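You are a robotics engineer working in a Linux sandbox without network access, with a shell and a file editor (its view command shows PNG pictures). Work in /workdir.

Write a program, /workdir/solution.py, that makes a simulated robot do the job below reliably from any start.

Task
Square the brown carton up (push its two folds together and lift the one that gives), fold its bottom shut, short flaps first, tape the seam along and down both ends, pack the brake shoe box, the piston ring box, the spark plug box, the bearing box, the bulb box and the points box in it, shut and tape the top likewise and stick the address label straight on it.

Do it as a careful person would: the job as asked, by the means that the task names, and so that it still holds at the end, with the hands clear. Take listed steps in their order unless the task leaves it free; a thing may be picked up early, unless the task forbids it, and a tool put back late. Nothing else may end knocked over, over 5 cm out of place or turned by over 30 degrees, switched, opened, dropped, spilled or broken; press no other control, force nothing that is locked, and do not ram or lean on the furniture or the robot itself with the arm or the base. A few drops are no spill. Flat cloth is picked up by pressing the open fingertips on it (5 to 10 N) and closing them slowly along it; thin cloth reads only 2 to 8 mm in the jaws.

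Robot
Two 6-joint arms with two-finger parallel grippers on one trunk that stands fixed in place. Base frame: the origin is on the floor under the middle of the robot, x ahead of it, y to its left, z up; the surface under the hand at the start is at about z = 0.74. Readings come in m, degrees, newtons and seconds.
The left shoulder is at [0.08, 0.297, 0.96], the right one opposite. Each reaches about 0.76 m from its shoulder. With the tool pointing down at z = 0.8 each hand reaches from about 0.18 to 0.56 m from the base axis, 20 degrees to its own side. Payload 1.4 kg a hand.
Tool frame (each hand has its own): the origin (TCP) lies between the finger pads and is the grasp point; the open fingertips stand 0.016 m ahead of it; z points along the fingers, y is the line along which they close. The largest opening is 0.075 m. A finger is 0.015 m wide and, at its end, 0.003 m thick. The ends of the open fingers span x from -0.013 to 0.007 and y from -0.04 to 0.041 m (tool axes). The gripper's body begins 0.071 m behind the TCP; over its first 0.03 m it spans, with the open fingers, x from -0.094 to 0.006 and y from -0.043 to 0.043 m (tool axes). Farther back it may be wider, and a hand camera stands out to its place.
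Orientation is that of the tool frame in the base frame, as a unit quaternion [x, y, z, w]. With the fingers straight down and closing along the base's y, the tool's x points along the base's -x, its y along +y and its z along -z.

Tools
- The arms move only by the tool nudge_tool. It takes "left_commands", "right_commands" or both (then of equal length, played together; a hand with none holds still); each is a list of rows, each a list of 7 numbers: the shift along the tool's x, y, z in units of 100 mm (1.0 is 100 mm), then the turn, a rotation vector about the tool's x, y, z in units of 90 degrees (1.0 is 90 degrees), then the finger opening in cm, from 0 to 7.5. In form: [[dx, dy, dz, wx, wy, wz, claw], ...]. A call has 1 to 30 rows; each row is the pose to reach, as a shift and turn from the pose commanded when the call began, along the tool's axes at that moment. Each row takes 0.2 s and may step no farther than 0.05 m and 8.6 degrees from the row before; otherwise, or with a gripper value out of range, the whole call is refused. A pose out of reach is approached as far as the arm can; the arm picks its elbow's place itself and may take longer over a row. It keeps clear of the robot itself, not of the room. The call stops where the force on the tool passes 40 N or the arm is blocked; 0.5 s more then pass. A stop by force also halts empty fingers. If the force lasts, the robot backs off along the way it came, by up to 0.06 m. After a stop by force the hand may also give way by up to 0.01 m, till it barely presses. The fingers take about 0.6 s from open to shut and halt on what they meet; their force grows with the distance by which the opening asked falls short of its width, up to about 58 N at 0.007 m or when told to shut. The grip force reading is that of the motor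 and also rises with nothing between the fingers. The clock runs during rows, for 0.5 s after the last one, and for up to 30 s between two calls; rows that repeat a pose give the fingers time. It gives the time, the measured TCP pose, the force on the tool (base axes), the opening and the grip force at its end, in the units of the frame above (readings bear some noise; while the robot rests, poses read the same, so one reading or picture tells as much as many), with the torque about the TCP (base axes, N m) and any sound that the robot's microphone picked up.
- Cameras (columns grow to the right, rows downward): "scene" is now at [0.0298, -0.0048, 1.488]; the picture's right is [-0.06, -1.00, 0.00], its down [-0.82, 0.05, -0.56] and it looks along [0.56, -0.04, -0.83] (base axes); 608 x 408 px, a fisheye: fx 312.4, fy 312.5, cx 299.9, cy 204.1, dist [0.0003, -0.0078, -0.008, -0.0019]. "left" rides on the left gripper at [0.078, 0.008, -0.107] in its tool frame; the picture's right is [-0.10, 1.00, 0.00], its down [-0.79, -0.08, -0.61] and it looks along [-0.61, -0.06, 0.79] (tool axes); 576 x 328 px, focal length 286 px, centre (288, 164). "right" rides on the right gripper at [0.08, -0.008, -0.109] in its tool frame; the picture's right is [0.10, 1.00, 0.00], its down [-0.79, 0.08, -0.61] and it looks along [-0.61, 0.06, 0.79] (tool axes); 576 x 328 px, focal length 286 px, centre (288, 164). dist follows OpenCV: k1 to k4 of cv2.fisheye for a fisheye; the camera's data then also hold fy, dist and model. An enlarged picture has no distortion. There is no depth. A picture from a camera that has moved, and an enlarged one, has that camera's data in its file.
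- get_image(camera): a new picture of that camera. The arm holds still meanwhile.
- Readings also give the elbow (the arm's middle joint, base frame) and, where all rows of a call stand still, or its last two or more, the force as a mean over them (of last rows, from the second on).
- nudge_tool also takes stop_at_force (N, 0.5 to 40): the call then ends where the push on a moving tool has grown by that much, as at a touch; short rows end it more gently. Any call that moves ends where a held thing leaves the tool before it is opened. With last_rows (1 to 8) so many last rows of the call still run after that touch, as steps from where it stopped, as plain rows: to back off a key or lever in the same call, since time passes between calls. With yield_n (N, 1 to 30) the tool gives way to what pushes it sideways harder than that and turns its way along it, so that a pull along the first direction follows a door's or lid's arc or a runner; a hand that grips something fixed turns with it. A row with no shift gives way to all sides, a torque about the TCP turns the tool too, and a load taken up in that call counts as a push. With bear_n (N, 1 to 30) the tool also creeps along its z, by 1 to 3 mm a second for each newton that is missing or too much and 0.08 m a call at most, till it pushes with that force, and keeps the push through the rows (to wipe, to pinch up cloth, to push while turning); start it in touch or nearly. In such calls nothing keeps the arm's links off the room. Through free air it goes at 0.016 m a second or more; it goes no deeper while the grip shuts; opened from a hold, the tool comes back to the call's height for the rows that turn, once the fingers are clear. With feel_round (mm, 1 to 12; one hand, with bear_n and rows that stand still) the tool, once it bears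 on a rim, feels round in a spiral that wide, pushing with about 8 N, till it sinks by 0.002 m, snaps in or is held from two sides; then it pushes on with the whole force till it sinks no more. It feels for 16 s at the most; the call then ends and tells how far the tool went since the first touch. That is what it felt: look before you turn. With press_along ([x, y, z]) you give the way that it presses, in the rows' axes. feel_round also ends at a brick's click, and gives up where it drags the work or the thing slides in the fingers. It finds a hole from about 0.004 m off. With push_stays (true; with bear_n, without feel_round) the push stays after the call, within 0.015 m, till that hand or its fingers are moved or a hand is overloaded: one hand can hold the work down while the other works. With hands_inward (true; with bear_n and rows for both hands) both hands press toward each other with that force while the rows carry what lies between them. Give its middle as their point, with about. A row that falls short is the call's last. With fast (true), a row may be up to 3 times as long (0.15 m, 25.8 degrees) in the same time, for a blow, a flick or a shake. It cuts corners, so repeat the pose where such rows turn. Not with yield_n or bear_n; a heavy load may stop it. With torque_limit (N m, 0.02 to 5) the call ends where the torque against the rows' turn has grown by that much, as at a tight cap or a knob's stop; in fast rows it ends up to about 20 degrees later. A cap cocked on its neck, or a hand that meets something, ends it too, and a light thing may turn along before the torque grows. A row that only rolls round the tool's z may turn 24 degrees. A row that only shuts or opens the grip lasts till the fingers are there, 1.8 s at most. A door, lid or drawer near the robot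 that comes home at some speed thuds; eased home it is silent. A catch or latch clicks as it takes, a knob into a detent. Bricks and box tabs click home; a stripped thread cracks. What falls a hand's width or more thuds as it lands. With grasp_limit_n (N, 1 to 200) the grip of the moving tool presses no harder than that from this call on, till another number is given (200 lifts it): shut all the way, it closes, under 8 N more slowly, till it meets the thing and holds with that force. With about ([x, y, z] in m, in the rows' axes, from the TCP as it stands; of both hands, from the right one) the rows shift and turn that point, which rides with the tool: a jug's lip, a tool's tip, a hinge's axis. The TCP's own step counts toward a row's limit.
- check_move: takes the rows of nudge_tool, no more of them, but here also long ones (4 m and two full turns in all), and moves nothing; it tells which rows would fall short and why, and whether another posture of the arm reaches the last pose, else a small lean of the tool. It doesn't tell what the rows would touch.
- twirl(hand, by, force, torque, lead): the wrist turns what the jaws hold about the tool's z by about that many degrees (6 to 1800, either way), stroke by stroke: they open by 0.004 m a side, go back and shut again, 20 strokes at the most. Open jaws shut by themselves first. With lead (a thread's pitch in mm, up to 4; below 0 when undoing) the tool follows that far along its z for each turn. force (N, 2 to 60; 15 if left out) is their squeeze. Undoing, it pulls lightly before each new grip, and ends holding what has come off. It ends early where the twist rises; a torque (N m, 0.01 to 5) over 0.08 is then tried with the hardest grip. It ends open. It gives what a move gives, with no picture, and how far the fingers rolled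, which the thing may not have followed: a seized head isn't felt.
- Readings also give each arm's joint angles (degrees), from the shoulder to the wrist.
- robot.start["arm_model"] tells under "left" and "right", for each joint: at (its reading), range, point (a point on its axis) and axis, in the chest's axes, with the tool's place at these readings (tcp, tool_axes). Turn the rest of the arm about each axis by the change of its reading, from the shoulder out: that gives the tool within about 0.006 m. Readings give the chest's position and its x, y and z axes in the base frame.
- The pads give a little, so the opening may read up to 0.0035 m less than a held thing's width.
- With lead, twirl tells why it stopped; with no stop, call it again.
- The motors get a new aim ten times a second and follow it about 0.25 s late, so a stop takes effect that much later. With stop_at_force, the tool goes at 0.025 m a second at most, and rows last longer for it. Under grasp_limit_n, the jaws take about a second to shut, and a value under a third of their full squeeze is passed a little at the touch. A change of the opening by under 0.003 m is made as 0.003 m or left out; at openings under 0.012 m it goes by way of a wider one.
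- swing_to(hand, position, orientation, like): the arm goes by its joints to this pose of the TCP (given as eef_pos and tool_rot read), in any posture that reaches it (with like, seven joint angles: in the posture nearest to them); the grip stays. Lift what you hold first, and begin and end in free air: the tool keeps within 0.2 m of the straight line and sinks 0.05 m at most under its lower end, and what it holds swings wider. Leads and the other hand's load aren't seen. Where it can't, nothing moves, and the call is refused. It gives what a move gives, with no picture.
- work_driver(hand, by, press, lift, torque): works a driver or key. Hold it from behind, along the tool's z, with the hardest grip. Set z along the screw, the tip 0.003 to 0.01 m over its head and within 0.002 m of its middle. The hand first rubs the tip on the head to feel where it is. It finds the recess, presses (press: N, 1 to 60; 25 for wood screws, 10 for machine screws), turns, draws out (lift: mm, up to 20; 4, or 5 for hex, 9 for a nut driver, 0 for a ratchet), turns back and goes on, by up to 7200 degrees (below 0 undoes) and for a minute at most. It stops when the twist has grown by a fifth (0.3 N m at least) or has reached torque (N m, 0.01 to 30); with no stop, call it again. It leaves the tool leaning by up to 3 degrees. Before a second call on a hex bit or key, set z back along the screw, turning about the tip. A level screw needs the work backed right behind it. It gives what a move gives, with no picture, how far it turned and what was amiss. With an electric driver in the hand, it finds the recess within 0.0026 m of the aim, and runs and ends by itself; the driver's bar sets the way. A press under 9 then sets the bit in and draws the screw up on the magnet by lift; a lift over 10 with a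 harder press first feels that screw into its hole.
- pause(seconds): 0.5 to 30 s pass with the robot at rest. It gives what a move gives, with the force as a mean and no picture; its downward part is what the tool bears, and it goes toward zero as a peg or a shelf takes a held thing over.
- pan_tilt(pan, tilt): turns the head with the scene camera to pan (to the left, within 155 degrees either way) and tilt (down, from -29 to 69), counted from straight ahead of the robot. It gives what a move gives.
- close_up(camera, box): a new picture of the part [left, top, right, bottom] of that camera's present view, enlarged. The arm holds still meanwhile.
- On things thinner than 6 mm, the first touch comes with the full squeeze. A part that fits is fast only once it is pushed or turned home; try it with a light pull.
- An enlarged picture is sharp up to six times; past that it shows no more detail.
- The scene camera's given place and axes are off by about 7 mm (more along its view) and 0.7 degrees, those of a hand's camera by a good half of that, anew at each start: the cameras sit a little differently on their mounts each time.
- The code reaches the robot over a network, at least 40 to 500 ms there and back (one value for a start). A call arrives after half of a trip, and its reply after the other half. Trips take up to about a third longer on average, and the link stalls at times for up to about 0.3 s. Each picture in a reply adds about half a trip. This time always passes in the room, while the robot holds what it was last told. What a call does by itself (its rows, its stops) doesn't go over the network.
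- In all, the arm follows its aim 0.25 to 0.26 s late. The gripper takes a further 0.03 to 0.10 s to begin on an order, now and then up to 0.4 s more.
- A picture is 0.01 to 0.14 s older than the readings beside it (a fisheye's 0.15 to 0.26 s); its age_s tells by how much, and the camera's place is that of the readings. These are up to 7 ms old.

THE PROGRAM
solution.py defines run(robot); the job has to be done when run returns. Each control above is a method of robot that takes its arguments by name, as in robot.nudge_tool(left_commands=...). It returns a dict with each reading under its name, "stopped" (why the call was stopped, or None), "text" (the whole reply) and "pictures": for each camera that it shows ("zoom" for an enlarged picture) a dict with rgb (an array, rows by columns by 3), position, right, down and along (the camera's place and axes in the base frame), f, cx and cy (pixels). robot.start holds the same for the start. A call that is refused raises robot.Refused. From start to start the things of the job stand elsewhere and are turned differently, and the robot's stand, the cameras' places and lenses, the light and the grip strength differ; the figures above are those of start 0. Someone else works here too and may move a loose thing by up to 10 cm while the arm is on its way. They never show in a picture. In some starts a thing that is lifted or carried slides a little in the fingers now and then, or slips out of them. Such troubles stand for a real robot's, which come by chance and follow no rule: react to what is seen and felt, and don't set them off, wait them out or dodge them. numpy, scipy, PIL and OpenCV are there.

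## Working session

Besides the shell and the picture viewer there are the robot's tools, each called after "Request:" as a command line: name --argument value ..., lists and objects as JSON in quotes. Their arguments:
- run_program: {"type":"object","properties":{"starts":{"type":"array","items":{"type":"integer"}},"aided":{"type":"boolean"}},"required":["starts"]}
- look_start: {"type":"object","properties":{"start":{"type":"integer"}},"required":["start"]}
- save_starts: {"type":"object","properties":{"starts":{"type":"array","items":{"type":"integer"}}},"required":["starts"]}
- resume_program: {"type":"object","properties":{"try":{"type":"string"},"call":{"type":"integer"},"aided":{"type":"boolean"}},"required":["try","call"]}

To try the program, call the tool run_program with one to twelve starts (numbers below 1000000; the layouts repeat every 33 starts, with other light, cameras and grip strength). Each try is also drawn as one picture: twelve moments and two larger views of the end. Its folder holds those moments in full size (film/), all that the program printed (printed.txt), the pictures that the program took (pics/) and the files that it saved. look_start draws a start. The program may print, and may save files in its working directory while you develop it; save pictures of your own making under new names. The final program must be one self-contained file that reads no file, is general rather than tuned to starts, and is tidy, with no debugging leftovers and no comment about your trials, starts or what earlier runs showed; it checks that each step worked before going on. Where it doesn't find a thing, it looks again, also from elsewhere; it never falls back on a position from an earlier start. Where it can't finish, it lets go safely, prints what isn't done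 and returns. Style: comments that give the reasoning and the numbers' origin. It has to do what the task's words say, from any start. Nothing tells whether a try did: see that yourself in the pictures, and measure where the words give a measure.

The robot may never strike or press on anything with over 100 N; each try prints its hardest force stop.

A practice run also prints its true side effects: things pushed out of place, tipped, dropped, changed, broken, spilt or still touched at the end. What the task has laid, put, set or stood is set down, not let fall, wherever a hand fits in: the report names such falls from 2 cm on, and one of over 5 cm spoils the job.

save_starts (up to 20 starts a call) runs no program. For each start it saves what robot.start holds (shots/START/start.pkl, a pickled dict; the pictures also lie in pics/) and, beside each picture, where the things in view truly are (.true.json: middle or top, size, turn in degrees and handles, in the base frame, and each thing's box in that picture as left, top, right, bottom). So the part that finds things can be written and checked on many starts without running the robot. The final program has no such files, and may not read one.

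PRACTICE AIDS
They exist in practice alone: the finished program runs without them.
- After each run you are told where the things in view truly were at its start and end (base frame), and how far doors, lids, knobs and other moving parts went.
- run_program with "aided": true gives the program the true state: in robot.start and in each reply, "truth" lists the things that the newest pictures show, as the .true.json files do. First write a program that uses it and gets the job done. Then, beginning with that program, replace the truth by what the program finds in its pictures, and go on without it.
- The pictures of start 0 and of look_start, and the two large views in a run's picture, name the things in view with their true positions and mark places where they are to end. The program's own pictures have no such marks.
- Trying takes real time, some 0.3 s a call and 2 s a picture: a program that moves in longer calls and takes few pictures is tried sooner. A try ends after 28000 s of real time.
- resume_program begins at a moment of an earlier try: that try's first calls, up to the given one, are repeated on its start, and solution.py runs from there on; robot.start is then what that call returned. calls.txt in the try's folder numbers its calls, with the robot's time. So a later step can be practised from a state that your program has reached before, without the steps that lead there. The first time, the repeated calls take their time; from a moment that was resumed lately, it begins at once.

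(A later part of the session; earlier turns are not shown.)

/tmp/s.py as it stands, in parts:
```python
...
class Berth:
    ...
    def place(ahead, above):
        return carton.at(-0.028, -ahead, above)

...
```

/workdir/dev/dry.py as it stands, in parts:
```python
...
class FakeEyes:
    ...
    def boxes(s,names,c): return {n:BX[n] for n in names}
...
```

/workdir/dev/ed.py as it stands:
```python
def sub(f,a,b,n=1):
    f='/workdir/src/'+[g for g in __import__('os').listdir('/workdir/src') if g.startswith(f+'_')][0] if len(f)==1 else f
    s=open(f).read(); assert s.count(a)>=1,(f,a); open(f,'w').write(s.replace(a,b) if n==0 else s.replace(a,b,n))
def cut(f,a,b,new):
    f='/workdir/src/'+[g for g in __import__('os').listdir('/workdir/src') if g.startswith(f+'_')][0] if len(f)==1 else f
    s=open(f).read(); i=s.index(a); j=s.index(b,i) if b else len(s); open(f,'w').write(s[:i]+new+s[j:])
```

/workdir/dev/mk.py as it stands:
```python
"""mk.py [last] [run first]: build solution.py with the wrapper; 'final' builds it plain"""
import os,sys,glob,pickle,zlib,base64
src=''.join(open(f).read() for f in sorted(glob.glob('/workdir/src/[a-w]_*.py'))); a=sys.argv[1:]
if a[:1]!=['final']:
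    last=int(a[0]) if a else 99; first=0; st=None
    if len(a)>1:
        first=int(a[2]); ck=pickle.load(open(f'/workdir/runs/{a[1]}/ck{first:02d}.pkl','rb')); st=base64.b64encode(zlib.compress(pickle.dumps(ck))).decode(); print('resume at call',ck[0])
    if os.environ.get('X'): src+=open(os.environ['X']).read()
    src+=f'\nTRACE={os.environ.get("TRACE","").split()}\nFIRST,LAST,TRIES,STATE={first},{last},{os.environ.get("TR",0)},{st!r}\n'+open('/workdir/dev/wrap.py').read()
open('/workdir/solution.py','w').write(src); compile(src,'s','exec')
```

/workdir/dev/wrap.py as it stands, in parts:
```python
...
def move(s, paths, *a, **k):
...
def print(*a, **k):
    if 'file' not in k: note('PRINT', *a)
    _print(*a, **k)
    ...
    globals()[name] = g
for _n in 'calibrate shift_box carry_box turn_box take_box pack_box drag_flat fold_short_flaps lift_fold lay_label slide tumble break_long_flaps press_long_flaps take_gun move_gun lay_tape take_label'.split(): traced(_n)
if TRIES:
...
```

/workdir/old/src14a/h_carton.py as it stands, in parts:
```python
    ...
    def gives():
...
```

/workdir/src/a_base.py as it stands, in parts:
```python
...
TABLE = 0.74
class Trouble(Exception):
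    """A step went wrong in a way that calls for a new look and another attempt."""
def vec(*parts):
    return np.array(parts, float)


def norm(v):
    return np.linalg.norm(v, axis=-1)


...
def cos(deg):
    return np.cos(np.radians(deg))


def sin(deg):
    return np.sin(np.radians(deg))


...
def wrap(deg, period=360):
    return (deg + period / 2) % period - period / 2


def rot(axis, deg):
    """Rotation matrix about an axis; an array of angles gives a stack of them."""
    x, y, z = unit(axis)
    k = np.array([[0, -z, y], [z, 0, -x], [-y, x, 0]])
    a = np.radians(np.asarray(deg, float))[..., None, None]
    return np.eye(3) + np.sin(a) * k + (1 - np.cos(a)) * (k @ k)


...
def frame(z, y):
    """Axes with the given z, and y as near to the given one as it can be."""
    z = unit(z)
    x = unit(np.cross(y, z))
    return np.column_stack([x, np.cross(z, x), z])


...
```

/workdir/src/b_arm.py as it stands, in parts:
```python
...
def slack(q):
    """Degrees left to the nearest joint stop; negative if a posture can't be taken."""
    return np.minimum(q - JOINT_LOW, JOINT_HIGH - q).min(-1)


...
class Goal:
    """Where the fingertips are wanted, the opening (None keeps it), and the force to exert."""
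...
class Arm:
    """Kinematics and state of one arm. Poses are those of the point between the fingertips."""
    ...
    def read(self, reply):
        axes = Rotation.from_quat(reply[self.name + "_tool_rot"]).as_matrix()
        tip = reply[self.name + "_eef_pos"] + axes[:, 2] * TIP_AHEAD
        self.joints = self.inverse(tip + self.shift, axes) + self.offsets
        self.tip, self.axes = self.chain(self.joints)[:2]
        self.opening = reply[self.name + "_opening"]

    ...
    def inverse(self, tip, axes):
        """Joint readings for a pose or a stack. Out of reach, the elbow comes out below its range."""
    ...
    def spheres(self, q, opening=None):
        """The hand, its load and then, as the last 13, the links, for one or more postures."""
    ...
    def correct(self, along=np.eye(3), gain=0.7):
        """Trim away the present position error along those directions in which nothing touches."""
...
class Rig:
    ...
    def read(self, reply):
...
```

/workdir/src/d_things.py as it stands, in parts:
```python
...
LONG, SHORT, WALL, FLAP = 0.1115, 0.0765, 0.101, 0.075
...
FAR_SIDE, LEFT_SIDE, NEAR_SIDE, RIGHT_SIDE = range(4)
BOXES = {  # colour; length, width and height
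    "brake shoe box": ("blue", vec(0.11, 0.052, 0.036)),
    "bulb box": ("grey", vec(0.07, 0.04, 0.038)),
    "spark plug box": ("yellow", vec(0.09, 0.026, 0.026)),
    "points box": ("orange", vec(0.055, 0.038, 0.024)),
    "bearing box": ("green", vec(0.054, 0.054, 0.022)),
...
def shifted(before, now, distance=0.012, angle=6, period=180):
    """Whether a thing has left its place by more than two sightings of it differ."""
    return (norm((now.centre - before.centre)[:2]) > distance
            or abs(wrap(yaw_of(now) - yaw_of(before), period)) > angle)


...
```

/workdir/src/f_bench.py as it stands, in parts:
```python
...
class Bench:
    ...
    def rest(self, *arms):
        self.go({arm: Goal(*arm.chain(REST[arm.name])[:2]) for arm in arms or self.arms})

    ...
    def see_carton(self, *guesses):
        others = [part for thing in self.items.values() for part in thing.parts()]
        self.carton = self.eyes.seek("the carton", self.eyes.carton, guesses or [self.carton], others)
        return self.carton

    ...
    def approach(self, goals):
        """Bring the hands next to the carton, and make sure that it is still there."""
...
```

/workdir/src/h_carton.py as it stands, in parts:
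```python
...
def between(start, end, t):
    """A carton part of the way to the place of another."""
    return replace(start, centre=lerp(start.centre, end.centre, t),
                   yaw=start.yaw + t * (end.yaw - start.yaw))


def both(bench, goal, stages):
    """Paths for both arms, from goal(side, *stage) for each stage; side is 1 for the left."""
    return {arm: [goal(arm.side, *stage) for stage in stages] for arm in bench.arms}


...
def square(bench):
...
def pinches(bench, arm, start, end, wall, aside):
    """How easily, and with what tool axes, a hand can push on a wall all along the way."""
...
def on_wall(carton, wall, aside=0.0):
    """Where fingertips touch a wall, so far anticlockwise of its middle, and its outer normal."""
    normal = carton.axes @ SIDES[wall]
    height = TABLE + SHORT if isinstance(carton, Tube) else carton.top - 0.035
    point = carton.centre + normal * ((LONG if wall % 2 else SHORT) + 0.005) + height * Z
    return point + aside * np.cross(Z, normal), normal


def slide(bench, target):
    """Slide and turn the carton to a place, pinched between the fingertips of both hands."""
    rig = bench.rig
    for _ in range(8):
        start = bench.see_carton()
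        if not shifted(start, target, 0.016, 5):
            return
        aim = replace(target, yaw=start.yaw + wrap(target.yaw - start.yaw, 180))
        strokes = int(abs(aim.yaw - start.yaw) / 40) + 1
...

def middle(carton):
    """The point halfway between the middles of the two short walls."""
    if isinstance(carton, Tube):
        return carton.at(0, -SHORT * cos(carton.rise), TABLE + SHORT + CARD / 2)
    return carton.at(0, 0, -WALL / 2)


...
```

```bash
cd /workdir; for r in 082_start1 084_start56; do echo; echo $r; grep -v TRUE runs/$r/log.txt | sed 's/\[ */[/g' | awk '/=====/{printf "\n%s:",$4} /> (slide|break|press|fold)/{printf " %s",substr($4,1,5)} /carton Carton/{printf " %s", $8}' | sed -n 5,9p; done; W=150 dev/l 084_start40 | grep -B14 -A3 "not in the hand"
```

```text
082_start1
2:
3: 1.875
4: fold_ slide 2.062 2.062 0.938
5: slide 1.125 0.75 1.688 2.062 1.312 break 1.312 -0.75 press -1.312 0.
6: slide 0. 0. -0.938 0.188

084_start56
3: -5.812
4: fold_ slide -5.438 -6. -2.625
5: slide -2.625 -2.438 -2.438 -3.188 -3.938 break -4.125 -3.562 press -2.625 -3.75
6: slide -3.375 -3. -3. -2.812 -2.812 -3.75
7: -3.75 slide -3.562 -3. -2.625 -2.812 -2.062 -2.812 -2.812
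 80 117.3 l [0.396 0.468 0.753] e[0 0 1] r1 o52.4 
 81 118.7 l [0.389 0.464 0.82] e[-6 -3 -12] r1 o52.4 
 83 122.3 spark plug box [0.407 0.48 0.753] y28 err [5. 14. 0.] -1
 83 122.3 > shift_box piston ring box
 84 122.3 piston ring box [0.438 0.293 0.749] y29 err [3. 9. 0.] -1
 84 122.3 > carry_box piston ring box
 84 122.3 > take_box piston ring box
 86 127.9 piston ring box [0.438 0.293 0.749] y29 err [3. 9. 0.] -1
 87 129.3 l [0.436 0.293 0.79] e[3 2 6] r1 o75.0 
 88 130.4 l [0.434 0.291 0.785] e[1 0 1] r1 o75.0 
 89 132.2 l [0.433 0.29 0.749] e[0 -1 0] r1 o75.0 
 90 133.2 l [0.432 0.29 0.748] e[-1 -1 -1] r1 o75.0 
 91 139.2 l [0.431 0.29 0.747] e[-2 0 -2] r0 
 92 141.5 l [0.431 0.29 0.747] e[-2 0 -2] r0 o74.5 
 92 141.5 PRINT the piston ring box is not in the hand; trying again
 93 142.7 l [0.431 0.29 0.747] e[0 0 0] r0 o74.5 r [0.495 -0.299 1.142] e[0 1 0] r0 
 94 144.1 l [0.426 0.291 0.779] e[-5 0 -7] r1 o74.5 
 96 149.1 > shift_box piston ring box
```

```bash
cd /workdir; W=150 dev/l 084_start40 96 112 | grep -v "> "; grep -n "" runs/084_start40/calls.txt | sed -n '89,93p' | cut -c1-250; grep -n "def holds" -A5 src/b_arm.py;  grep -h "^ 9[01] " runs/084_start40/log.txt | cut -c1-120
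```

```text
 97 149.1 piston ring box [0.493 0.305 0.749] y29 err [5. 9. 0.] -2
 99 154.6 piston ring box [0.492 0.305 0.749] y31 err [4. 9. 0.] -0
100 156.0 l [0.492 0.303 0.791] e[4 1 7] r1 o74.5 
101 157.0 l [0.488 0.303 0.784] e[1 1 0] r1 o74.5 
102 158.9 l [0.489 0.301 0.75] e[1 0 1] r1 o74.5 
103 159.9 l [0.489 0.301 0.75] e[1 0 1] r1 o74.5 
104 162.8 l [0.487 0.301 0.748] e[0 0 -1] r1 o55.1 
105 164.8 l [0.48 0.301 0.808] e[-8 0 -16] r1 o55.1 
107 167.8 l [0.398 0.378 0.78] e[4 -1 4] r1 o55.1 
108 168.9 l [0.394 0.378 0.776] e[0 -1 0] r1 o55.1 
109 170.5 l [0.395 0.379 0.754] e[1 0 1] r1 o55.1 
110 171.5 l [0.394 0.379 0.749] e[0 0 1] r1 o55.1 
111 173.3 l [0.394 0.379 0.749] e[0 0 0] r1 o75.0 
112 174.8 l [0.387 0.377 0.817] e[-7 -2 -11] r1 o75.0 
89:89 132.2 s nudge_tool
90:90 133.2 s nudge_tool
91:91 139.2 s nudge_tool
92:92 141.5 s nudge_tool
93:93 142.7 s nudge_tool
188:    def holds(self):
189-        """The pads give, so the opening reads up to 3.5 mm less than the width."""
190-        return -0.007 < self.opening - self.load.width < 0.004
191-
192-    def correct(self, along=np.eye(3), gain=0.7):
193-        """Trim away the present position error along those directions in which nothing touches."""
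 90  133.2      l [0.432 0.29  0.748] e[-1 -1 -1] r1 o75.0 | T[ 0.491 -0.001  0.742] y-2 t0 
 91  139.2      l [0.431 0.29  0.747] e[-2  0 -2] r0 o0.0 | T[ 0.491 -0.001  0.742] y-2 t0 
```

```bash
cd /workdir/dev; sed -i '/robot.pan_tilt(pan=150/d' wrap.py; python - <<'E'
exec(open('ed.py').read())
cut('h','def slide(','def middle(','''def plan_stroke(bench, target, aside):
    """The next part of the way to a place that both hands can follow: where the carton gets to,
    and for each side the wall to push on and the tool axes to begin with."""
    start = bench.carton
    strokes = int(abs(target.yaw - start.yaw) / 40) + 1
    walls = (LEFT_SIDE, RIGHT_SIDE) if isinstance(start, Tube) else range(4)
    best, plan = 0.3, None
    for share, wall in product(np.array([1, 0.6, 0.3]) / strokes, walls):
        if on_wall(start, wall)[1][1] > 0 and best < 0.9:
            end, sides = between(start, target, share), {1: wall, -1: (wall + 2) % 4}
            found = {arm.side: pinches(bench, arm, start, end, sides[arm.side], aside[wall % 2])
                     for arm in bench.arms}
            if (ease := min(found[1][0], found[-1][0])) > best:
                best, plan = ease, (end, {side: (sides[side], found[side][1]) for side in sides})
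    if not plan:
        raise Trouble("the carton stands where the hands can't take it")
    return plan


def slide_stroke(bench, target, twist):
    """Move the carton towards a place, pinched between the fingertips of both hands. They push
    off the walls' middles by twist, in the sense that opens the carton."""
    rig, start = bench.rig, bench.carton
    turn = wrap(target.yaw - start.yaw, 180)
    # Packed, it takes 0.25 N m to turn, more than the fingertips' friction gives. So they then
    # push 5 cm off the middles, as a couple.
    packed = 1 - len(bench.boxes()) / len(BOXES)
    couple = packed > 0.5 and abs(turn) > 5
    aside = [0.05 * np.sign(turn)] * 2 if couple else [-twist, twist]  # on long and short walls
    force = 2 if couple else 3.5 if twist else 5 + 3 * packed
    end, hands = plan_stroke(bench, replace(target, yaw=start.yaw + turn), aside)

    def goal(side, t, gap, force=0):
        wall, axes = hands[side]
        point, normal = on_wall(between(start, end, t), wall, aside[wall % 2])
        return Goal(point + gap * normal, rot(Z, t * (end.yaw - start.yaw) / 2) @ axes, 0,
                    -force * normal)

    bench.approach({arm: goal(arm.side, 0, 0.025) for arm in bench.arms})
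    rig.move(both(bench, goal, [(0, 0)] + [(t, 0, force) for t in np.linspace(0, 1, 5)]),
             step=0.008, turn=2, hold=1)
    for arm in bench.arms:  # make up for the lag in the ways in which the carton gives
        normal = on_wall(end, hands[arm.side][0])[1]
        arm.correct([np.cross(Z, normal), Z] + [normal] * couple, gain=0.6)
    rig.move(both(bench, goal, [(1, 0, force)] * 3 + [(1, 0), (1, 0.03)]), step=0.012)
    bench.carton = end
    bench.rest()


def slide(bench, target):
    """Slide and turn the carton to a place.

    Until a flap is folded in, only the friction in its creases keeps it square. A pinch then
    shears it, by about a degree for each millimetre of twist beyond 7 mm; this also trues it up.
    """
    neutral = 0.007
    for count in range(10):
        carton = bench.see_carton()
        loose = isinstance(carton, Carton) and carton.inverted and carton.flaps[1::2].max() < 40
        skew = carton.skew if loose and abs(carton.skew) > 3.5 + 0.5 * count else 0
        if not skew and not shifted(carton, target, 0.016, 5):
            return
        neutral -= 0.0006 * skew * (count > 0)
        slide_stroke(bench, target, loose * (neutral - 0.007 * np.sign(skew) + 1e-4))
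    raise Trouble("the carton does not go to its place")


''')
E
sed -i 's/\[normal\] \* couple/[normal] * int(couple)/' ../src/h_carton.py
sed -i "s/lay_label slide tumble/lay_label slide_stroke start_fold tumble/" wrap.py
N=99 Q=1 timeout 500 python dry.py 7 2>&1 | cut -c1-200
```

```text
== start 7 0.343 -0.583
   making room  {} l:pis(-2,22) >0.38,0.38 l:spa(-2,40) >0.40,0.29 l:poi(46,14) >0.55,0.33
   folding the long bottom flaps  {'arms': 0.005}
   taping the bottom  {} >0.43,-0.35 >0.43,-0.35
   packing the boxes  {'lean': (13, 'left', [0.39, 0.1, 0.96], 'miss 0')} l:spa(20,22) l:bul(10,20) l:poi(20,18) l:bra(38,40) >0.44,0.29 l:bra(10,26) l:bea(0,20) l:pis(0,20)
   folding the long top flaps  {'arms': 0.005}
   taping the top  {} >0.43,-0.35
   sticking on the label  {'rfeeder': -0.036, 'lean': (8, 'right', [0.31, -0.04, 0.89], 'miss 0')}
   putting the tape gun back  {} >0.59,-0.35
```

```bash
cd /workdir/dev; python - <<'E'
exec(open('ed.py').read())
sub('h','force = 2 if couple else 3.5 if twist else 5 + 3 * packed','force = 2 if couple else 3.5 if limp(start) else 5 + 3 * packed')
sub('h','def slide_stroke(','''def limp(carton):
    """Until a flap is folded in, only the friction in its creases keeps the carton square."""
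    return isinstance(carton, Carton) and carton.inverted and carton.flaps[1::2].max() < 40


def slide_stroke(''')
cut('h','''    """Slide and turn the carton to a place.

''','''    neutral = 0.007''','''    """Slide and turn the carton to a place. A pinch shears a limp one, by about a degree for each
    millimetre of twist beyond 7 mm; that serves to true it up."""
''')
sub('h','''        loose = isinstance(carton, Carton) and carton.inverted and carton.flaps[1::2].max() < 40
''','')
sub('h','carton.skew if loose and','carton.skew if limp(carton) and')
sub('h','loose * (neutral - 0.007 * np.sign(skew) + 1e-4))','limp(carton) * (neutral - 0.007 * np.sign(skew)))')
E
python mk.py
```

```text
(no output)
```

Request:
run_program --starts '[35,37,38,40,43,45]' --aided true

```text
start 35: the program ran to its end; ended at 1832 s after 1134 calls; force stops 1, the hardest at 40 N; side effects: none; picture: runs/086_start35/film.png
truly, at the start (base frame, m): brown carton middle [0.47, -0.02, 0.742], turned -87.0 degrees; brake shoe box middle [0.732, 0.26, 0.758], turned 60.0 degrees; brown carton inside top [0.425, -0.022, 0.818], turned -87.0 degrees; piston ring box middle [0.749, 0.058, 0.749], turned 79.0 degrees; spark plug box middle [0.492, 0.28, 0.753], turned 49.0 degrees; bearing box middle [0.592, 0.182, 0.751], turned -28.0 degrees; bulb box middle [0.473, 0.189, 0.759], turned 166.0 degrees; points box middle [0.681, 0.402, 0.752], turned -51.0 degrees; address label middle [0.767, -0.427, 0.815], turned -77.0 degrees; brown carton back bottom flap middle [0.387, -0.174, 0.751], turned to 0.0 degrees (shut 90.0, open 0.0); brown carton front bottom flap middle [0.381, -0.024, 0.742], turned to 0.0 degrees (shut 90.0, open 0.0); brown carton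 left bottom flap middle [0.383, 0.011, 0.748], turned to 0.0 degrees (shut 90.0, open 0.0); brown carton back wall middle [0.476, -0.17, 0.751], turned to 178.0 degrees (shut 90.0, open 0.0); brown carton left wall middle [0.468, 0.015, 0.748], turned to 2.0 degrees (shut 90.0, open 0.0); brown carton back top flap middle [0.565, -0.166, 0.751], turned to 0.0 degrees (shut 90.0, open 0.0); brown carton front top flap middle [0.558, -0.016, 0.742], turned to 0.0 degrees (shut 90.0, open 0.0)
truly, at the end (base frame, m): brown carton middle [0.503, 0.078, 0.792], turned -87.0 degrees; brake shoe box middle [0.417, 0.046, 0.765], turned 4.0 degrees; brown carton inside top [0.426, 0.074, 0.748], turned -87.0 degrees; piston ring box middle [0.762, 0.036, 0.749], turned 91.0 degrees; spark plug box middle [0.412, -0.005, 0.76], turned -10.0 degrees; bearing box middle [0.402, 0.074, 0.794], turned 0.0 degrees; bulb box middle [0.4, 0.101, 0.765], turned 179.0 degrees; address label middle [0.767, -0.427, 0.815], turned -77.0 degrees; brown carton left top flap middle [0.42, 0.188, 0.877], turned to 0.3 degrees (shut 90.0, open 0.0); brown carton right top flap middle [0.433, -0.036, 0.877], turned to -1.2 degrees (shut 90.0, open 0.0); red tape gun middle [0.404, -0.361, 0.769], turned -69.0 degrees; brown carton left wall middle [0.42, 0.189, 0.792], turned to 92.4 degrees (shut 90.0, open 0.0); brown carton front top flap middle [0.503, 0.078, 0.881], turned to 0.0 degrees (shut 90.0, open 0.0); steel plate middle [0.493, 0.59, 0.753], turned -80.0 degrees; brown carton back top flap middle [0.353, 0.076, 0.881], turned to 4.7 degrees (shut 90.0, open 0.0); brown carton right wall middle [0.432, -0.035, 0.792], turned to 92.4 degrees (shut 90.0, open 0.0)
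truly, parts that move: brown carton back bottom flap turns from 90 (shut) to 0 (open) degrees: 0 at the start, -1.5 to 90.4 on the way, 90.1 at the end; brown carton front bottom flap turns from 90 (shut) to 0 (open) degrees: 0 at the start, -1.5 to 90.4 on the way, 90.1 at the end; brown carton left bottom flap turns from 90 (shut) to 0 (open) degrees: 0 at the start, 0 to 157.1 on the way, 89.8 at the end; brown carton back wall turns from 90 (shut) to 0 (open) degrees: 178 at the start, 45 to 178 on the way, 87.6 at the end; brown carton left wall turns from 90 (shut) to 0 (open) degrees: 2 at the start, 2 to 135 on the way, 92.4 at the end; brown carton back top flap turns from 90 (shut) to 0 (open) degrees: 0 at the start, 0 to 8.2 on the way, 4.7 at the end; brown carton front top flap turns from 90 (shut) to 0 (open) degrees: 0 at the start, -1.1 to 1.2 on the way, 0 at the end; brown carton left top flap turns from 90 (shut) to 0 (open) degrees: 0 at the start, 0 to 1.1 on the way, 0.3 at the end
the piston ring box is not in the hand; trying again
the piston ring box is not to be seen; trying again
the piston ring box is not to be seen; trying again
the piston ring box is not to be seen; trying again
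the piston ring box is not to be seen; trying again
the piston ring box is not to be seen; trying again
the piston ring box is not to be seen; trying again
the piston ring box is not to be seen; trying again
the piston ring box is not to be seen; trying again
stopped in row 23 (right hand): the force on the tool passed its limit at 40 N (the readings are from after the stop); the commanded pose is now the measured one; trying again
the tape has not been laid in one piece; trying again
the tape has not been laid in one piece; trying again
stopped in row 7 (left hand): the held thing left the tool; the commanded pose is now the measured one; trying again
the piston ring box is not to be seen; trying again
the piston ring box can't be got at; trying again
the piston ring box is not to be seen; trying again
the piston ring box can't be got at; trying again
the piston ring box can't be got at; trying again
the piston ring box can't be got at; trying again
the piston ring box can't be got at; trying again
the piston ring box can't be got at; trying again
the piston ring box can't be got at; trying again
the piston ring box can't be got at; trying again
the piston ring box can't be got at; trying again
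the piston ring box can't be got at; trying again
the piston ring box can't be got at; trying again
the piston ring box can't be got at; trying again
the piston ring box can't be got at; trying again
Stopped: the piston ring box can't be got at. Not done: packing the boxes, folding the short top flaps, folding the long top flaps, taping the top, sticking on the label, putting the tape gun back
calls 1134 t 1831.4 real 2652

start 37: the program ran to its end; ended at 962 s after 445 calls; force stops 0; side effects: none; picture: runs/086_start37/film.png
truly, at the start (base frame, m): brake shoe box middle [0.725, 0.493, 0.758], turned 98.0 degrees; brown carton inside top [0.483, 0.155, 0.818], turned -90.0 degrees; piston ring box middle [0.717, 0.002, 0.749], turned 22.0 degrees; spark plug box middle [0.578, 0.334, 0.753], turned 83.0 degrees; bearing box middle [0.688, 0.346, 0.751], turned -96.0 degrees; bulb box middle [0.42, 0.503, 0.759], turned -20.0 degrees; points box middle [0.414, 0.425, 0.752], turned 125.0 degrees; address label middle [0.643, -0.325, 0.815], turned -90.0 degrees; brown carton left bottom flap middle [0.443, 0.19, 0.748], turned to 0.0 degrees (shut 90.0, open 0.0); brown carton back bottom flap middle [0.439, 0.005, 0.751], turned to 0.0 degrees (shut 90.0, open 0.0); brown carton front bottom flap middle [0.439, 0.155, 0.742], turned to 0.0 degrees (shut 90.0, open 0.0); brown carton right bottom flap middle [0.443, -0.03, 0.744], turned to -0.0 degrees (shut 90.0, open 0.0); brown carton left wall middle [0.528, 0.19, 0.748], turned to 2.0 degrees (shut 90.0, open 0.0); brown carton back wall middle [0.528, 0.005, 0.751], turned to 178.0 degrees (shut 90.0, open 0.0); brown carton left top flap middle [0.613, 0.19, 0.748],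 turned to 0.0 degrees (shut 90.0, open 0.0); brown carton front top flap middle [0.617, 0.155, 0.742], turned to 0.0 degrees (shut 90.0, open 0.0)
truly, at the end (base frame, m): brown carton middle [0.507, 0.119, 0.742], turned -87.0 degrees; brake shoe box middle [0.725, 0.493, 0.758], turned 98.0 degrees; spark plug box middle [0.504, 0.485, 0.753], turned -1.0 degrees; bearing box middle [0.688, 0.346, 0.751], turned -96.0 degrees; bulb box middle [0.421, 0.522, 0.759], turned -19.0 degrees; points box middle [0.42, 0.481, 0.752], turned 161.0 degrees; address label middle [0.643, -0.325, 0.815], turned -90.0 degrees; red tape gun middle [0.562, -0.198, 0.769], turned 5.0 degrees; brown carton left wall middle [0.503, 0.194, 0.81], turned to 60.9 degrees (shut 90.0, open 0.0); brown carton left bottom flap middle [0.419, 0.189, 0.81], turned to 1.5 degrees (shut 90.0, open 0.0); label feeder middle [0.669, -0.325, 0.777], turned -90.0 degrees; brown carton left top flap middle [0.588, 0.199, 0.811], turned to -1.2 degrees (shut 90.0, open 0.0); brown carton right bottom flap middle [0.429, -0.034, 0.808], turned to -0.5 degrees (shut 90.0, open 0.0); brown carton right wall middle [0.514, -0.029, 0.808], turned to 60.9 degrees (shut 90.0, open 0.0); brown carton back wall middle [0.511, 0.046, 0.877], turned to 119.1 degrees (shut 90.0, open 0.0); brown carton back bottom flap middle [0.422, 0.042, 0.876], turned to 1.6 degrees (shut 90.0, open 0.0)
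truly, parts that move: brown carton left bottom flap turns from 90 (shut) to 0 (open) degrees: 0 at the start, -1.5 to 4.2 on the way, 1.5 at the end; brown carton back bottom flap turns from 90 (shut) to 0 (open) degrees: 0 at the start, -5.4 to 2.1 on the way, 1.6 at the end; brown carton front bottom flap turns from 90 (shut) to 0 (open) degrees: 0 at the start, 0 to 1.1 on the way, 0.5 at the end; brown carton right bottom flap turns from 90 (shut) to 0 (open) degrees: -0 at the start, -0.5 to 6.5 on the way, -0.5 at the end; brown carton left wall turns from 90 (shut) to 0 (open) degrees: 2 at the start, 2 to 135 on the way, 60.9 at the end; brown carton back wall turns from 90 (shut) to 0 (open) degrees: 178 at the start, 45 to 178 on the way, 119.1 at the end; brown carton left top flap turns from 90 (shut) to 0 (open) degrees: 0 at the start, -1.2 to 0.2 on the way, -1.2 at the end; brown carton front top flap turns from 90 (shut) to 0 (open) degrees: 0 at the start, 0 to 0.3 on the way, 0.3 at the end
the carton has not turned over; trying again
the carton does not go to its place; trying again
the carton is not to be seen; trying again
the carton is not to be seen; trying again
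Stopped: the carton is not to be seen. Not done: folding the short bottom flaps, folding the long bottom flaps, taping the bottom, laying the carton down, standing it upright, packing the boxes, folding the short top flaps, folding the long top flaps, taping the top, sticking on the label, putting the tape gun back
calls 445 t 962.0 real 1342

start 38: the program ran to its end; ended at 2680 s after 1320 calls; force stops 0; side effects: none; picture: runs/086_start38/film.png
truly, at the start (base frame, m): brake shoe box middle [0.629, 0.398, 0.758], turned 78.0 degrees; brown carton inside top [0.438, 0.046, 0.818], turned -111.0 degrees; piston ring box middle [0.698, 0.112, 0.749], turned 132.0 degrees; spark plug box middle [0.458, 0.372, 0.753], turned 19.0 degrees; bearing box middle [0.36, 0.402, 0.751], turned -19.0 degrees; bulb box middle [0.34, 0.277, 0.759], turned -109.0 degrees; points box middle [0.635, 0.245, 0.752], turned 132.0 degrees; address label middle [0.598, -0.497, 0.815], turned -92.0 degrees; brown carton back bottom flap middle [0.343, -0.079, 0.751], turned to 0.0 degrees (shut 90.0, open 0.0); brown carton front bottom flap middle [0.397, 0.061, 0.742], turned to 0.0 degrees (shut 90.0, open 0.0); brown carton back wall middle [0.426, -0.11, 0.751], turned to 178.0 degrees (shut 90.0, open 0.0); brown carton left bottom flap middle [0.413, 0.093, 0.748], turned to 0.0 degrees (shut 90.0, open 0.0); brown carton left wall middle [0.492, 0.062, 0.748], turned to 2.0 degrees (shut 90.0, open 0.0); brown carton back top flap middle [0.509, -0.142, 0.751], turned to 0.0 degrees (shut 90.0, open 0.0); brown carton front top flap middle [0.562, -0.002, 0.742], turned to 0.0 degrees (shut 90.0, open 0.0); brown carton left top flap middle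 [0.571, 0.032, 0.748], turned to 0.0 degrees (shut 90.0, open 0.0)
truly, at the end (base frame, m): brown carton middle [0.445, 0.092, 0.792], turned -19.0 degrees; brake shoe box middle [0.447, 0.003, 0.764], turned 70.0 degrees; brown carton inside top [0.42, 0.019, 0.748], turned -19.0 degrees; piston ring box middle [0.412, -0.011, 0.814], turned -107.0 degrees; spark plug box middle [0.49, -0.028, 0.76], turned 59.0 degrees; bearing box middle [0.412, -0.012, 0.794], turned -17.0 degrees; bulb box middle [0.393, 0.003, 0.765], turned -113.0 degrees; points box middle [0.341, 0.018, 0.759], turned -106.0 degrees; address label middle [0.598, -0.497, 0.815], turned -92.0 degrees; red tape gun middle [0.363, -0.335, 0.769], turned -53.0 degrees; brown carton back top flap middle [0.413, -0.019, 0.843], turned to 90.2 degrees (shut 90.0, open 0.0); brown carton right top flap middle [0.492, -0.007, 0.839], turned to 89.9 degrees (shut 90.0, open 0.0); steel plate middle [0.443, 0.59, 0.753], turned -80.0 degrees; brown carton back wall middle [0.401, -0.055, 0.792], turned to 92.4 degrees (shut 90.0, open 0.0); plate rest middle [0.518, 0.59, 0.746], turned -90.0 degrees; label feeder middle [0.624, -0.498, 0.777], turned -92.0 degrees
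truly, parts that move: brown carton back bottom flap turns from 90 (shut) to 0 (open) degrees: 0 at the start, -0.1 to 90.3 on the way, 90 at the end; brown carton front bottom flap turns from 90 (shut) to 0 (open) degrees: 0 at the start, -0.5 to 90.4 on the way, 90 at the end; brown carton back wall turns from 90 (shut) to 0 (open) degrees: 178 at the start, 45 to 178 on the way, 92.4 at the end; brown carton left bottom flap turns from 90 (shut) to 0 (open) degrees: 0 at the start, 0 to 159.5 on the way, 89.7 at the end; brown carton left wall turns from 90 (shut) to 0 (open) degrees: 2 at the start, 2 to 135 on the way, 87.6 at the end; brown carton back top flap turns from 90 (shut) to 0 (open) degrees: 0 at the start, -0.1 to 90.3 on the way, 90.2 at the end; brown carton front top flap turns from 90 (shut) to 0 (open) degrees: 0 at the start, -0.5 to 90.3 on the way, 90 at the end; brown carton left top flap turns from 90 (shut) to 0 (open) degrees: 0 at the start, 0 to 152.4 on the way, 90.2 at the end
the piston ring box is not in the hand; trying again
the piston ring box is not in the hand; trying again
the piston ring box is not in the hand; trying again
the piston ring box is not in the hand; trying again
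the tape has not been laid in one piece; trying again
the tape has not been laid in one piece; trying again
the tape has not been laid in one piece; trying again
the tape has not been laid in one piece; trying again
the tape has not been laid in one piece; trying again
the tape has not been laid in one piece; trying again
Stopped: the tape has not been laid in one piece. Not done: taping the top, sticking on the label, putting the tape gun back
calls 1320 t 2680.4 real 4287

start 40: the program ran to its end; ended at 832 s after 427 calls; force stops 0; side effects: none; picture: runs/086_start40/film.png
truly, at the start (base frame, m): brown carton middle [0.491, -0.001, 0.742], turned -92.0 degrees; brake shoe box middle [0.67, 0.36, 0.758], turned 144.0 degrees; brown carton inside top [0.446, 0.0, 0.818], turned -92.0 degrees; piston ring box middle [0.435, 0.284, 0.749], turned 30.0 degrees; spark plug box middle [0.415, 0.168, 0.753], turned -40.0 degrees; bearing box middle [0.543, 0.404, 0.751], turned 94.0 degrees; bulb box middle [0.456, 0.389, 0.759], turned -78.0 degrees; points box middle [0.672, 0.2, 0.752], turned -51.0 degrees; address label middle [0.652, -0.493, 0.815], turned -95.0 degrees; brown carton left bottom flap middle [0.407, 0.037, 0.748], turned to 0.0 degrees (shut 90.0, open 0.0); brown carton back bottom flap middle [0.398, -0.148, 0.751], turned to 0.0 degrees (shut 90.0, open 0.0); brown carton front bottom flap middle [0.402, 0.002, 0.742], turned to 0.0 degrees (shut 90.0, open 0.0); brown carton left wall middle [0.492, 0.034, 0.748], turned to 2.0 degrees (shut 90.0, open 0.0); brown carton back wall middle [0.486, -0.151, 0.751], turned to 178.0 degrees (shut 90.0, open 0.0); brown carton left top flap middle [0.576, 0.032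, 0.748], turned to 0.0 degrees (shut 90.0, open 0.0); brown carton front top flap middle [0.579, -0.003, 0.742], turned to 0.0 degrees (shut 90.0, open 0.0)
truly, at the end (base frame, m): brown carton middle [0.419, -0.041, 0.866], turned -23.0 degrees; brake shoe box middle [0.67, 0.36, 0.758], turned 144.0 degrees; brown carton inside top [0.449, 0.029, 0.911], turned -23.0 degrees; piston ring box middle [0.398, 0.361, 0.749], turned 15.0 degrees; spark plug box middle [0.402, 0.467, 0.753], turned 29.0 degrees; bearing box middle [0.543, 0.404, 0.751], turned 94.0 degrees; bulb box middle [0.456, 0.389, 0.759], turned -78.0 degrees; points box middle [0.414, 0.287, 0.752], turned -180.0 degrees; address label middle [0.652, -0.493, 0.815], turned -95.0 degrees; brown carton front bottom flap middle [0.434, -0.006, 0.917], turned to 90.3 degrees (shut 90.0, open 0.0); brown carton right bottom flap middle [0.52, 0.0, 0.913], turned to 90.3 degrees (shut 90.0, open 0.0); brown carton right wall middle [0.555, -0.017, 0.866], turned to 87.5 degrees (shut 90.0, open 0.0); brown carton back bottom flap middle [0.47, 0.062, 0.917], turned to 90.3 degrees (shut 90.0, open 0.0); brown carton back wall middle [0.486, 0.097, 0.866], turned to 92.5 degrees (shut 90.0, open 0.0); brown carton left bottom flap middle [0.384, 0.056, 0.911], turned to 93.4 degrees (shut 90.0, open 0.0); steel plate middle [0.493, 0.59, 0.753], turned -80.0 degrees
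truly, parts that move: brown carton left bottom flap turns from 90 (shut) to 0 (open) degrees: 0 at the start, 0 to 158.6 on the way, 93.4 at the end; brown carton back bottom flap turns from 90 (shut) to 0 (open) degrees: 0 at the start, 0 to 90.3 on the way, 90.3 at the end; brown carton front bottom flap turns from 90 (shut) to 0 (open) degrees: 0 at the start, 0 to 90.4 on the way, 90.3 at the end; brown carton left wall turns from 90 (shut) to 0 (open) degrees: 2 at the start, 2 to 135 on the way, 87.5 at the end; brown carton back wall turns from 90 (shut) to 0 (open) degrees: 178 at the start, 45 to 178 on the way, 92.5 at the end; brown carton left top flap turns from 90 (shut) to 0 (open) degrees: 0 at the start, 0 to 0 on the way, 0 at the end; brown carton front top flap turns from 90 (shut) to 0 (open) degrees: 0 at the start, -0.8 to 1.1 on the way, 0.3 at the end; brown carton back top flap turns from 90 (shut) to 0 (open) degrees: 0 at the start, 0 to 1.8 on the way, 1.1 at the end
the points box is not in the hand; trying again
the tape has not been laid in one piece; trying again
stopped in row 29 (right hand): the held thing left the tool; the commanded pose is now the measured one; trying again
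the tape gun has moved; trying again
Stopped: the tape gun is not in the hand. Not done: taping the bottom, laying the carton down, standing it upright, packing the boxes, folding the short top flaps, folding the long top flaps, taping the top, sticking on the label, putting the tape gun back
calls 427 t 831.7 real 1108

start 43: the program ran to its end; ended at 1127 s after 603 calls; force stops 0; side effects: none; picture: runs/086_start43/film.png
truly, at the start (base frame, m): brown carton middle [0.464, 0.086, 0.742], turned -99.0 degrees; brake shoe box middle [0.387, 0.326, 0.758], turned -57.0 degrees; brown carton inside top [0.42, 0.093, 0.818], turned -99.0 degrees; piston ring box middle [0.558, 0.271, 0.749], turned 4.0 degrees; spark plug box middle [0.695, 0.276, 0.753], turned -90.0 degrees; bearing box middle [0.673, 0.413, 0.751], turned 94.0 degrees; bulb box middle [0.442, 0.528, 0.759], turned 35.0 degrees; points box middle [0.514, 0.413, 0.752], turned -67.0 degrees; address label middle [0.692, -0.375, 0.815], turned -90.0 degrees; brown carton back bottom flap middle [0.354, -0.048, 0.751], turned to 0.0 degrees (shut 90.0, open 0.0); brown carton left bottom flap middle [0.386, 0.134, 0.748], turned to 0.0 degrees (shut 90.0, open 0.0); brown carton back wall middle [0.442, -0.062, 0.751], turned to 178.0 degrees (shut 90.0, open 0.0); brown carton left wall middle [0.47, 0.121, 0.748], turned to 2.0 degrees (shut 90.0, open 0.0); brown carton front bottom flap middle [0.377, 0.1, 0.742], turned to 0.0 degrees (shut 90.0, open 0.0); brown carton back top flap middle [0.529, -0.075, 0.751], turned to 0.0 degrees (shut 90.0, open 0.0); brown carton left top flap middle [0.554, 0.108, 0.748], turned to 0.0 degrees (shut 90.0, open 0.0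)
truly, at the end (base frame, m): brown carton middle [0.473, 0.12, 0.742], turned -89.0 degrees; brake shoe box middle [0.397, 0.404, 0.758], turned 31.0 degrees; brown carton inside top [0.428, 0.119, 0.818], turned -89.0 degrees; piston ring box middle [0.567, 0.309, 0.749], turned -19.0 degrees; spark plug box middle [0.695, 0.276, 0.753], turned -90.0 degrees; bearing box middle [0.673, 0.413, 0.751], turned 94.0 degrees; bulb box middle [0.442, 0.528, 0.759], turned 35.0 degrees; points box middle [0.506, 0.419, 0.752], turned 18.0 degrees; address label middle [0.692, -0.375, 0.815], turned -90.0 degrees; red tape gun middle [0.501, -0.255, 0.769], turned -6.0 degrees; brown carton left wall middle [0.471, 0.195, 0.81], turned to 60.3 degrees (shut 90.0, open 0.0); brown carton left bottom flap middle [0.386, 0.192, 0.809], turned to 1.2 degrees (shut 90.0, open 0.0); brown carton left top flap middle [0.556, 0.196, 0.81], turned to -0.8 degrees (shut 90.0, open 0.0); brown carton right wall middle [0.475, -0.029, 0.808], turned to 60.3 degrees (shut 90.0, open 0.0); brown carton back wall middle [0.474, 0.046, 0.876], turned to 119.7 degrees (shut 90.0, open 0.0); brown carton right top flap middle [0.56, -0.027, 0.808], turned to 0.4 degrees (shut 90.0, open 0.0)
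truly, parts that move: brown carton back bottom flap turns from 90 (shut) to 0 (open) degrees: 0 at the start, -11.9 to 2.1 on the way, 1.6 at the end; brown carton left bottom flap turns from 90 (shut) to 0 (open) degrees: 0 at the start, -4.7 to 2.2 on the way, 1.2 at the end; brown carton back wall turns from 90 (shut) to 0 (open) degrees: 178 at the start, 45 to 178 on the way, 119.7 at the end; brown carton left wall turns from 90 (shut) to 0 (open) degrees: 2 at the start, 2 to 135 on the way, 60.3 at the end; brown carton front bottom flap turns from 90 (shut) to 0 (open) degrees: 0 at the start, 0 to 1.1 on the way, 1.1 at the end; brown carton back top flap turns from 90 (shut) to 0 (open) degrees: 0 at the start, -0.3 to 0 on the way, -0.1 at the end; brown carton left top flap turns from 90 (shut) to 0 (open) degrees: 0 at the start, -1.4 to 0 on the way, -0.8 at the end; brown carton front top flap turns from 90 (shut) to 0 (open) degrees: 0 at the start, 0 to 0.8 on the way, 0.8 at the end
the carton has not turned over; trying again
the carton has not turned over; trying again
the carton is not to be seen; trying again
the carton is not to be seen; trying again
the carton is not to be seen; trying again
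Stopped: the carton is not to be seen. Not done: folding the short bottom flaps, folding the long bottom flaps, taping the bottom, laying the carton down, standing it upright, packing the boxes, folding the short top flaps, folding the long top flaps, taping the top, sticking on the label, putting the tape gun back
calls 603 t 1126.6 real 1425

start 45: the program ran to its end; ended at 2758 s after 1287 calls; force stops 0; side effects: none; picture: runs/086_start45/film.png
truly, at the start (base frame, m): brake shoe box middle [0.701, 0.342, 0.758], turned -92.0 degrees; brown carton inside top [0.457, 0.102, 0.818], turned -110.0 degrees; piston ring box middle [0.329, 0.297, 0.749], turned 8.0 degrees; spark plug box middle [0.437, 0.347, 0.753], turned -145.0 degrees; bearing box middle [0.548, 0.272, 0.751], turned -22.0 degrees; bulb box middle [0.441, 0.262, 0.759], turned -177.0 degrees; points box middle [0.664, 0.02, 0.752], turned -126.0 degrees; address label middle [0.586, -0.444, 0.815], turned -97.0 degrees; brown carton back bottom flap middle [0.365, -0.024, 0.751], turned to 0.0 degrees (shut 90.0, open 0.0); brown carton left bottom flap middle [0.431, 0.149, 0.748], turned to 0.0 degrees (shut 90.0, open 0.0); brown carton back wall middle [0.448, -0.054, 0.751], turned to 178.0 degrees (shut 90.0, open 0.0); brown carton front bottom flap middle [0.416, 0.117, 0.742], turned to 0.0 degrees (shut 90.0, open 0.0); brown carton left wall middle [0.511, 0.12, 0.748], turned to 2.0 degrees (shut 90.0, open 0.0); brown carton back top flap middle [0.532, -0.085, 0.751], turned to 0.0 degrees (shut 90.0, open 0.0); brown carton left top flap middle [0.591, 0.09, 0.748], turned to 0.0 degrees (shut 90.0, open 0.0); red tape gun middle [0.499, -0.273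, 0.769], turned 6.0 degrees
truly, at the end (base frame, m): brake shoe box middle [0.438, 0.036, 0.764], turned -75.0 degrees; brown carton inside top [0.411, 0.029, 0.748], turned 16.0 degrees; piston ring box middle [0.416, 0.006, 0.814], turned 106.0 degrees; spark plug box middle [0.495, 0.036, 0.76], turned -89.0 degrees; bearing box middle [0.417, 0.008, 0.794], turned 106.0 degrees; bulb box middle [0.394, 0.008, 0.765], turned -75.0 degrees; address label middle [0.582, -0.446, 0.79], turned -115.0 degrees; label feeder middle [0.498, -0.429, 0.777], turned -98.0 degrees; red tape gun middle [0.355, -0.284, 0.769], turned -48.0 degrees; brown carton back top flap middle [0.421, -0.008, 0.843], turned to 90.2 degrees (shut 90.0, open 0.0); brown carton back wall middle [0.431, -0.045, 0.792], turned to 89.7 degrees (shut 90.0, open 0.0)
truly, parts that move: brown carton back bottom flap turns from 90 (shut) to 0 (open) degrees: 0 at the start, 0 to 90.3 on the way, 90 at the end; brown carton left bottom flap turns from 90 (shut) to 0 (open) degrees: 0 at the start, 0 to 156.9 on the way, 89.7 at the end; brown carton back wall turns from 90 (shut) to 0 (open) degrees: 178 at the start, 45 to 178 on the way, 89.7 at the end; brown carton front bottom flap turns from 90 (shut) to 0 (open) degrees: 0 at the start, -0.2 to 90.4 on the way, 90 at the end; brown carton left wall turns from 90 (shut) to 0 (open) degrees: 2 at the start, 2 to 135 on the way, 90.3 at the end; brown carton back top flap turns from 90 (shut) to 0 (open) degrees: 0 at the start, 0 to 90.3 on the way, 90.2 at the end; brown carton left top flap turns from 90 (shut) to 0 (open) degrees: 0 at the start, 0 to 152.3 on the way, 90.2 at the end; brown carton front top flap turns from 90 (shut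) to 0 (open) degrees: 0 at the start, -0.7 to 90.3 on the way, 90.3 at the end
the tape has not been laid in one piece; trying again
the spark plug box has moved; trying again
a long flap has not given way; trying again
the tape has not been laid in one piece; trying again
the tape has not been laid in one piece; trying again
stopped in row 18 (right hand): the held thing left the tool; the commanded pose is now the measured one; trying again
the label is not to be seen; trying again
the label is not to be seen; trying again
Stopped: the label is not to be seen. Not done: sticking on the label, putting the tape gun back
calls 1287 t 2757.6 real 3916
```

```bash
cd /workdir; cat > dev/tu <<'E'
#!/bin/bash
# tumble summary
for r in "$@"; do grep -v TRUE /workdir/runs/$r/log.txt | sed 's/\[ */[/g; s/  */ /g' | awk -v r=$r '/> tumble/{f=1; s=r" @"$1; next} f&&/F4/{match($0,/ t[0-9]+ /); a=substr($0,RSTART,RLENGTH); match($0,/rw=[0-9]*/); s=s a substr($0,RSTART,RLENGTH)";"} f&&/carton/&&s~/;/{match($0,/T\[.*rw=[0-9]*/); print s, "=>", substr($0,RSTART,RLENGTH); f=0}' | sed 's/[a-z]*f=[-0-9]* //g' | cut -c1-170; done
E
chmod +x dev/tu; dev/tu 086_start35 086_start37 086_start38 086_start40 086_start43 086_start45; n=$(grep -m1 "> tumble" runs/086_start43/log.txt | awk '{print $1}'); T=1 W=170 dev/l 086_start43 $((n+3)) $((n+10))
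```

```text
086_start35 @361 t0 rw=91; t112 rw=86; t109 rw=87; => T[0.205 0.014 0.791] y0 t56 rw=87
086_start35 @739 t90 rw=92; t171 rw=92; t180 rw=92; => T[0.55 0.03 0.895] y1 t180 rw=92
086_start35 @755 t180 rw=92; t89 rw=92; t90 rw=92; => T[0.579 0.082 0.792] y3 t90 rw=92
086_start37 @178 t0 rw=78; t0 rw=75; t0 rw=75; => T[0.434 0.256 0.742] y33 t0 rw=75
086_start37 @214 t1 rw=62; t27 rw=58; t20 rw=51; => T[0.52 0.196 0.742] y12 t0 rw=67
086_start38 @210;;; => T[0.407 0.031 0.866] y13 t90 rw=87
086_start38 @698 t90 rw=88; t178 rw=88; t180 rw=88; => T[0.509 0.032 0.895] y1 t180 rw=88
086_start38 @711 t180 rw=88; t83 rw=88; t90 rw=88; => T[0.544 0.079 0.792] y0 t90 rw=88
086_start40 @173 t0 rw=90; t90 rw=62; t90 rw=61; => T[0.433 0.064 0.866] y31 t90 rw=66
086_start43 @469 t0 rw=84; t0 rw=76; t0 rw=76; => T[0.426 0.101 0.742] y-2 t0 rw=76
086_start43 @488 t0 rw=68; t23 rw=64; t15 rw=59; => T[0.457 0.127 0.742] y11 t0 rw=76
086_start43 @505 t0 rw=70; t24 rw=63; t17 rw=57; => T[0.459 0.133 0.742] y14 t0 rw=74
086_start45 @217;;; => T[0.389 0.059 0.866] y28 t90 rw=67
086_start45 @550 t90 rw=87; t174 rw=87; t180 rw=87; => T[0.511 0.035 0.895] y2 t180 rw=87
086_start45 @565 t180 rw=87; t85 rw=87; t90 rw=87; => T[0.551 0.084 0.792] y1 t90 rw=87
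472 860.9 l [0.4 0.204 0.82] e[1 1 1] r1 r [0.391 -0.079 0.824] e[1 0 0] r1 | T[0.429 0.057 0.742] y-1 t0
473 860.9 carton Tube [0.43 0.064 -1.25 88.] T[0.429 0.057 0.742] y-1 t0
474 862.8 l [0.396 0.182 0.821] e[-2 -4 1] r0 r [0.383 -0.062 0.822] e[-7 -1 -2] r1 | T[0.429 0.057 0.742] y-1 t0
475 863.9 l [0.396 0.183 0.821] e[-2 -2 1] r0 r [0.39 -0.06 0.825] e[-1 1 2] r1 | T[0.429 0.057 0.742] y-1 t0
476 865.1 l [0.396 0.184 0.819] e[-2 -1 -1] r0 r [0.389 -0.061 0.823] e[-2 0 -1] r0 | T[0.429 0.057 0.742] y-1 t0
477 866.3 l [0.397 0.185 0.819] e[-1 0 0] r0 r [0.39 -0.062 0.823] e[-1 0 -1] r0 | T[0.429 0.057 0.742] y-1 t0
478 868.3 l [0.399 0.178 0.821] e[2 2 2] r1 F4 r [0.393 -0.054 0.824] e[2 -1 1] r0 F4 | T[0.43 0.068 0.742] y-2 t0
479 874.5 l [0.39 0.137 0.928] e[-1 -6 7] r2 F4 r [0.429 -0.069 0.931] e[-6 13 9] r2 F4 | T[0.426 0.101 0.742] y-2 t0
```

```bash
cd /workdir/dev; cat > g7.py <<'E'
exec(open('base.py').read())
J=0.05
def poses(side,al,be,flip,c,u,n,h0,h1,gap=0.003,yaw=0):
    ts=np.linspace(0,1,7); out=[]
    for t in ts:
        R=rot(Z,yaw*t)@rot(Y,90*t); z=TABLE+0.02*(0<t<1)+h0*cos(90*t)+h1*sin(90*t)
        jaw=rot(Y,al)@Z; point=rot(jaw,side*be)@(-side*Y)
        out.append((vec(*c,z)+R@vec(-n,side*(LONG+gap),u),R@frame(point,flip*jaw)))
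    return np.array([o[0] for o in out]),np.array([o[1] for o in out])
for name in ('left','right'):
    arm=Arm(name); side=arm.side; res=[]
    for al,be,flip in product(range(-40,61,10),range(0,61,10),(1,-1)):
        sl=99; low=9; cl=9
        for c in ((0.41,0.03),(0.47,0.03),(0.43,0.14),(0.47,0.14)):
            for u,n,h0,h1,yaw in ((0.035,0.03,0.077,0.125,10),(0,0.03,0.125,0.077,0),(0.035,0.03,0.077,0.052,0)):
              for gap in (0.003,0.035):
                P,A=poses(side,al,be,flip,c,u,n,h0,h1,gap,yaw); q=arm.inverse(P,A); sl=min(sl,slack(q).min())
                if sl<0: break
                S=arm.spheres(q,J); low=min(low,(S[...,2]-S[...,3]).min()-TABLE)
                if gap<0.01:
                    s=S[0]; far=norm(s[:,:3]-P[0])>0.06; cl=min(cl,(side*(s[far,1]-c[1])-s[far,3]-LONG).min())
            if sl<0: break
        if sl>0: res.append((round(sl),round(low*1e3),round(cl*1e3),al,be,flip))
    print(name,sorted(res,reverse=True)[:22])
E
python g7.py
```

```text
left []
right []
```

```bash
cd /workdir/dev; grep -n "LIMITS\b.*=\|^def slack" -A2 ../src/b_arm.py | head -12; cat >> g7.py <<'E'
for name in ('left','right'):
    arm=Arm(name); side=arm.side; res=[]
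    for al,be,flip in product(range(-60,61,15),range(0,76,15),(1,-1)):
        P,A=poses(side,al,be,flip,(0.44,0.05),0.035,0.03,0.077,0.125); q=arm.inverse(P,A); s=slack(q)
        res.append((np.sort(s)[0].round(),al,be,flip,np.int32(s).tolist(),np.int32(q[0]).tolist(),np.int32(q[-1]).tolist()))
    for r in sorted(res,reverse=True)[:4]: print(name,*r)
E
python g7.py
```

```text
16:def slack(q):
17-    """Degrees left to the nearest joint stop; negative if a posture can't be taken."""
18-    return np.minimum(q - JOINT_LOW, JOINT_HIGH - q).min(-1)
left []
right []
left 8.0 15 30 -1 [7, 19, 21, 23, 24, 21, 9] [-8, 46, 142, -78, 21, 84] [-5, 53, 74, 76, 31, 79]
left 3.0 15 15 -1 [3, 4, 6, 8, 10, 12, 4] [-8, 48, 129, -54, 7, 71] [-7, 60, 75, 81, 18, 67]
left -2.0 15 15 1 [5, 6, 6, 7, 8, 10, -1] [-6, 41, 151, -77, 9, -100] [-3, 53, 66, 87, 16, -103]
left -5.0 15 45 -1 [-5, 24, 30, 31, 31, 21, 7] [-5, 43, 153, -91, 39, 87] [-3, 49, 70, 78, 45, 85]
right 10.0 30 30 1 [15, 14, 12, 10, 10, 10, 12] [10, 42, 141, -70, 39, 98] [7, 54, 72, 70, 27, 103]
right 7.0 45 15 -1 [22, 19, 17, 14, 11, 9, 6] [13, 30, 146, -62, 26, -67] [8, 61, 54, 76, 10, -56]
right 4.0 30 15 -1 [4, 22, 19, 16, 14, 11, 9] [14, 38, 149, -81, 28, -74] [8, 49, 73, 51, 13, -54]
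right 3.0 30 30 -1 [9, 28, 37, 33, 28, 23, 3] [22, 29, 155, -76, 50, -75] [11, 60, 45, 82, 26, -66]
```

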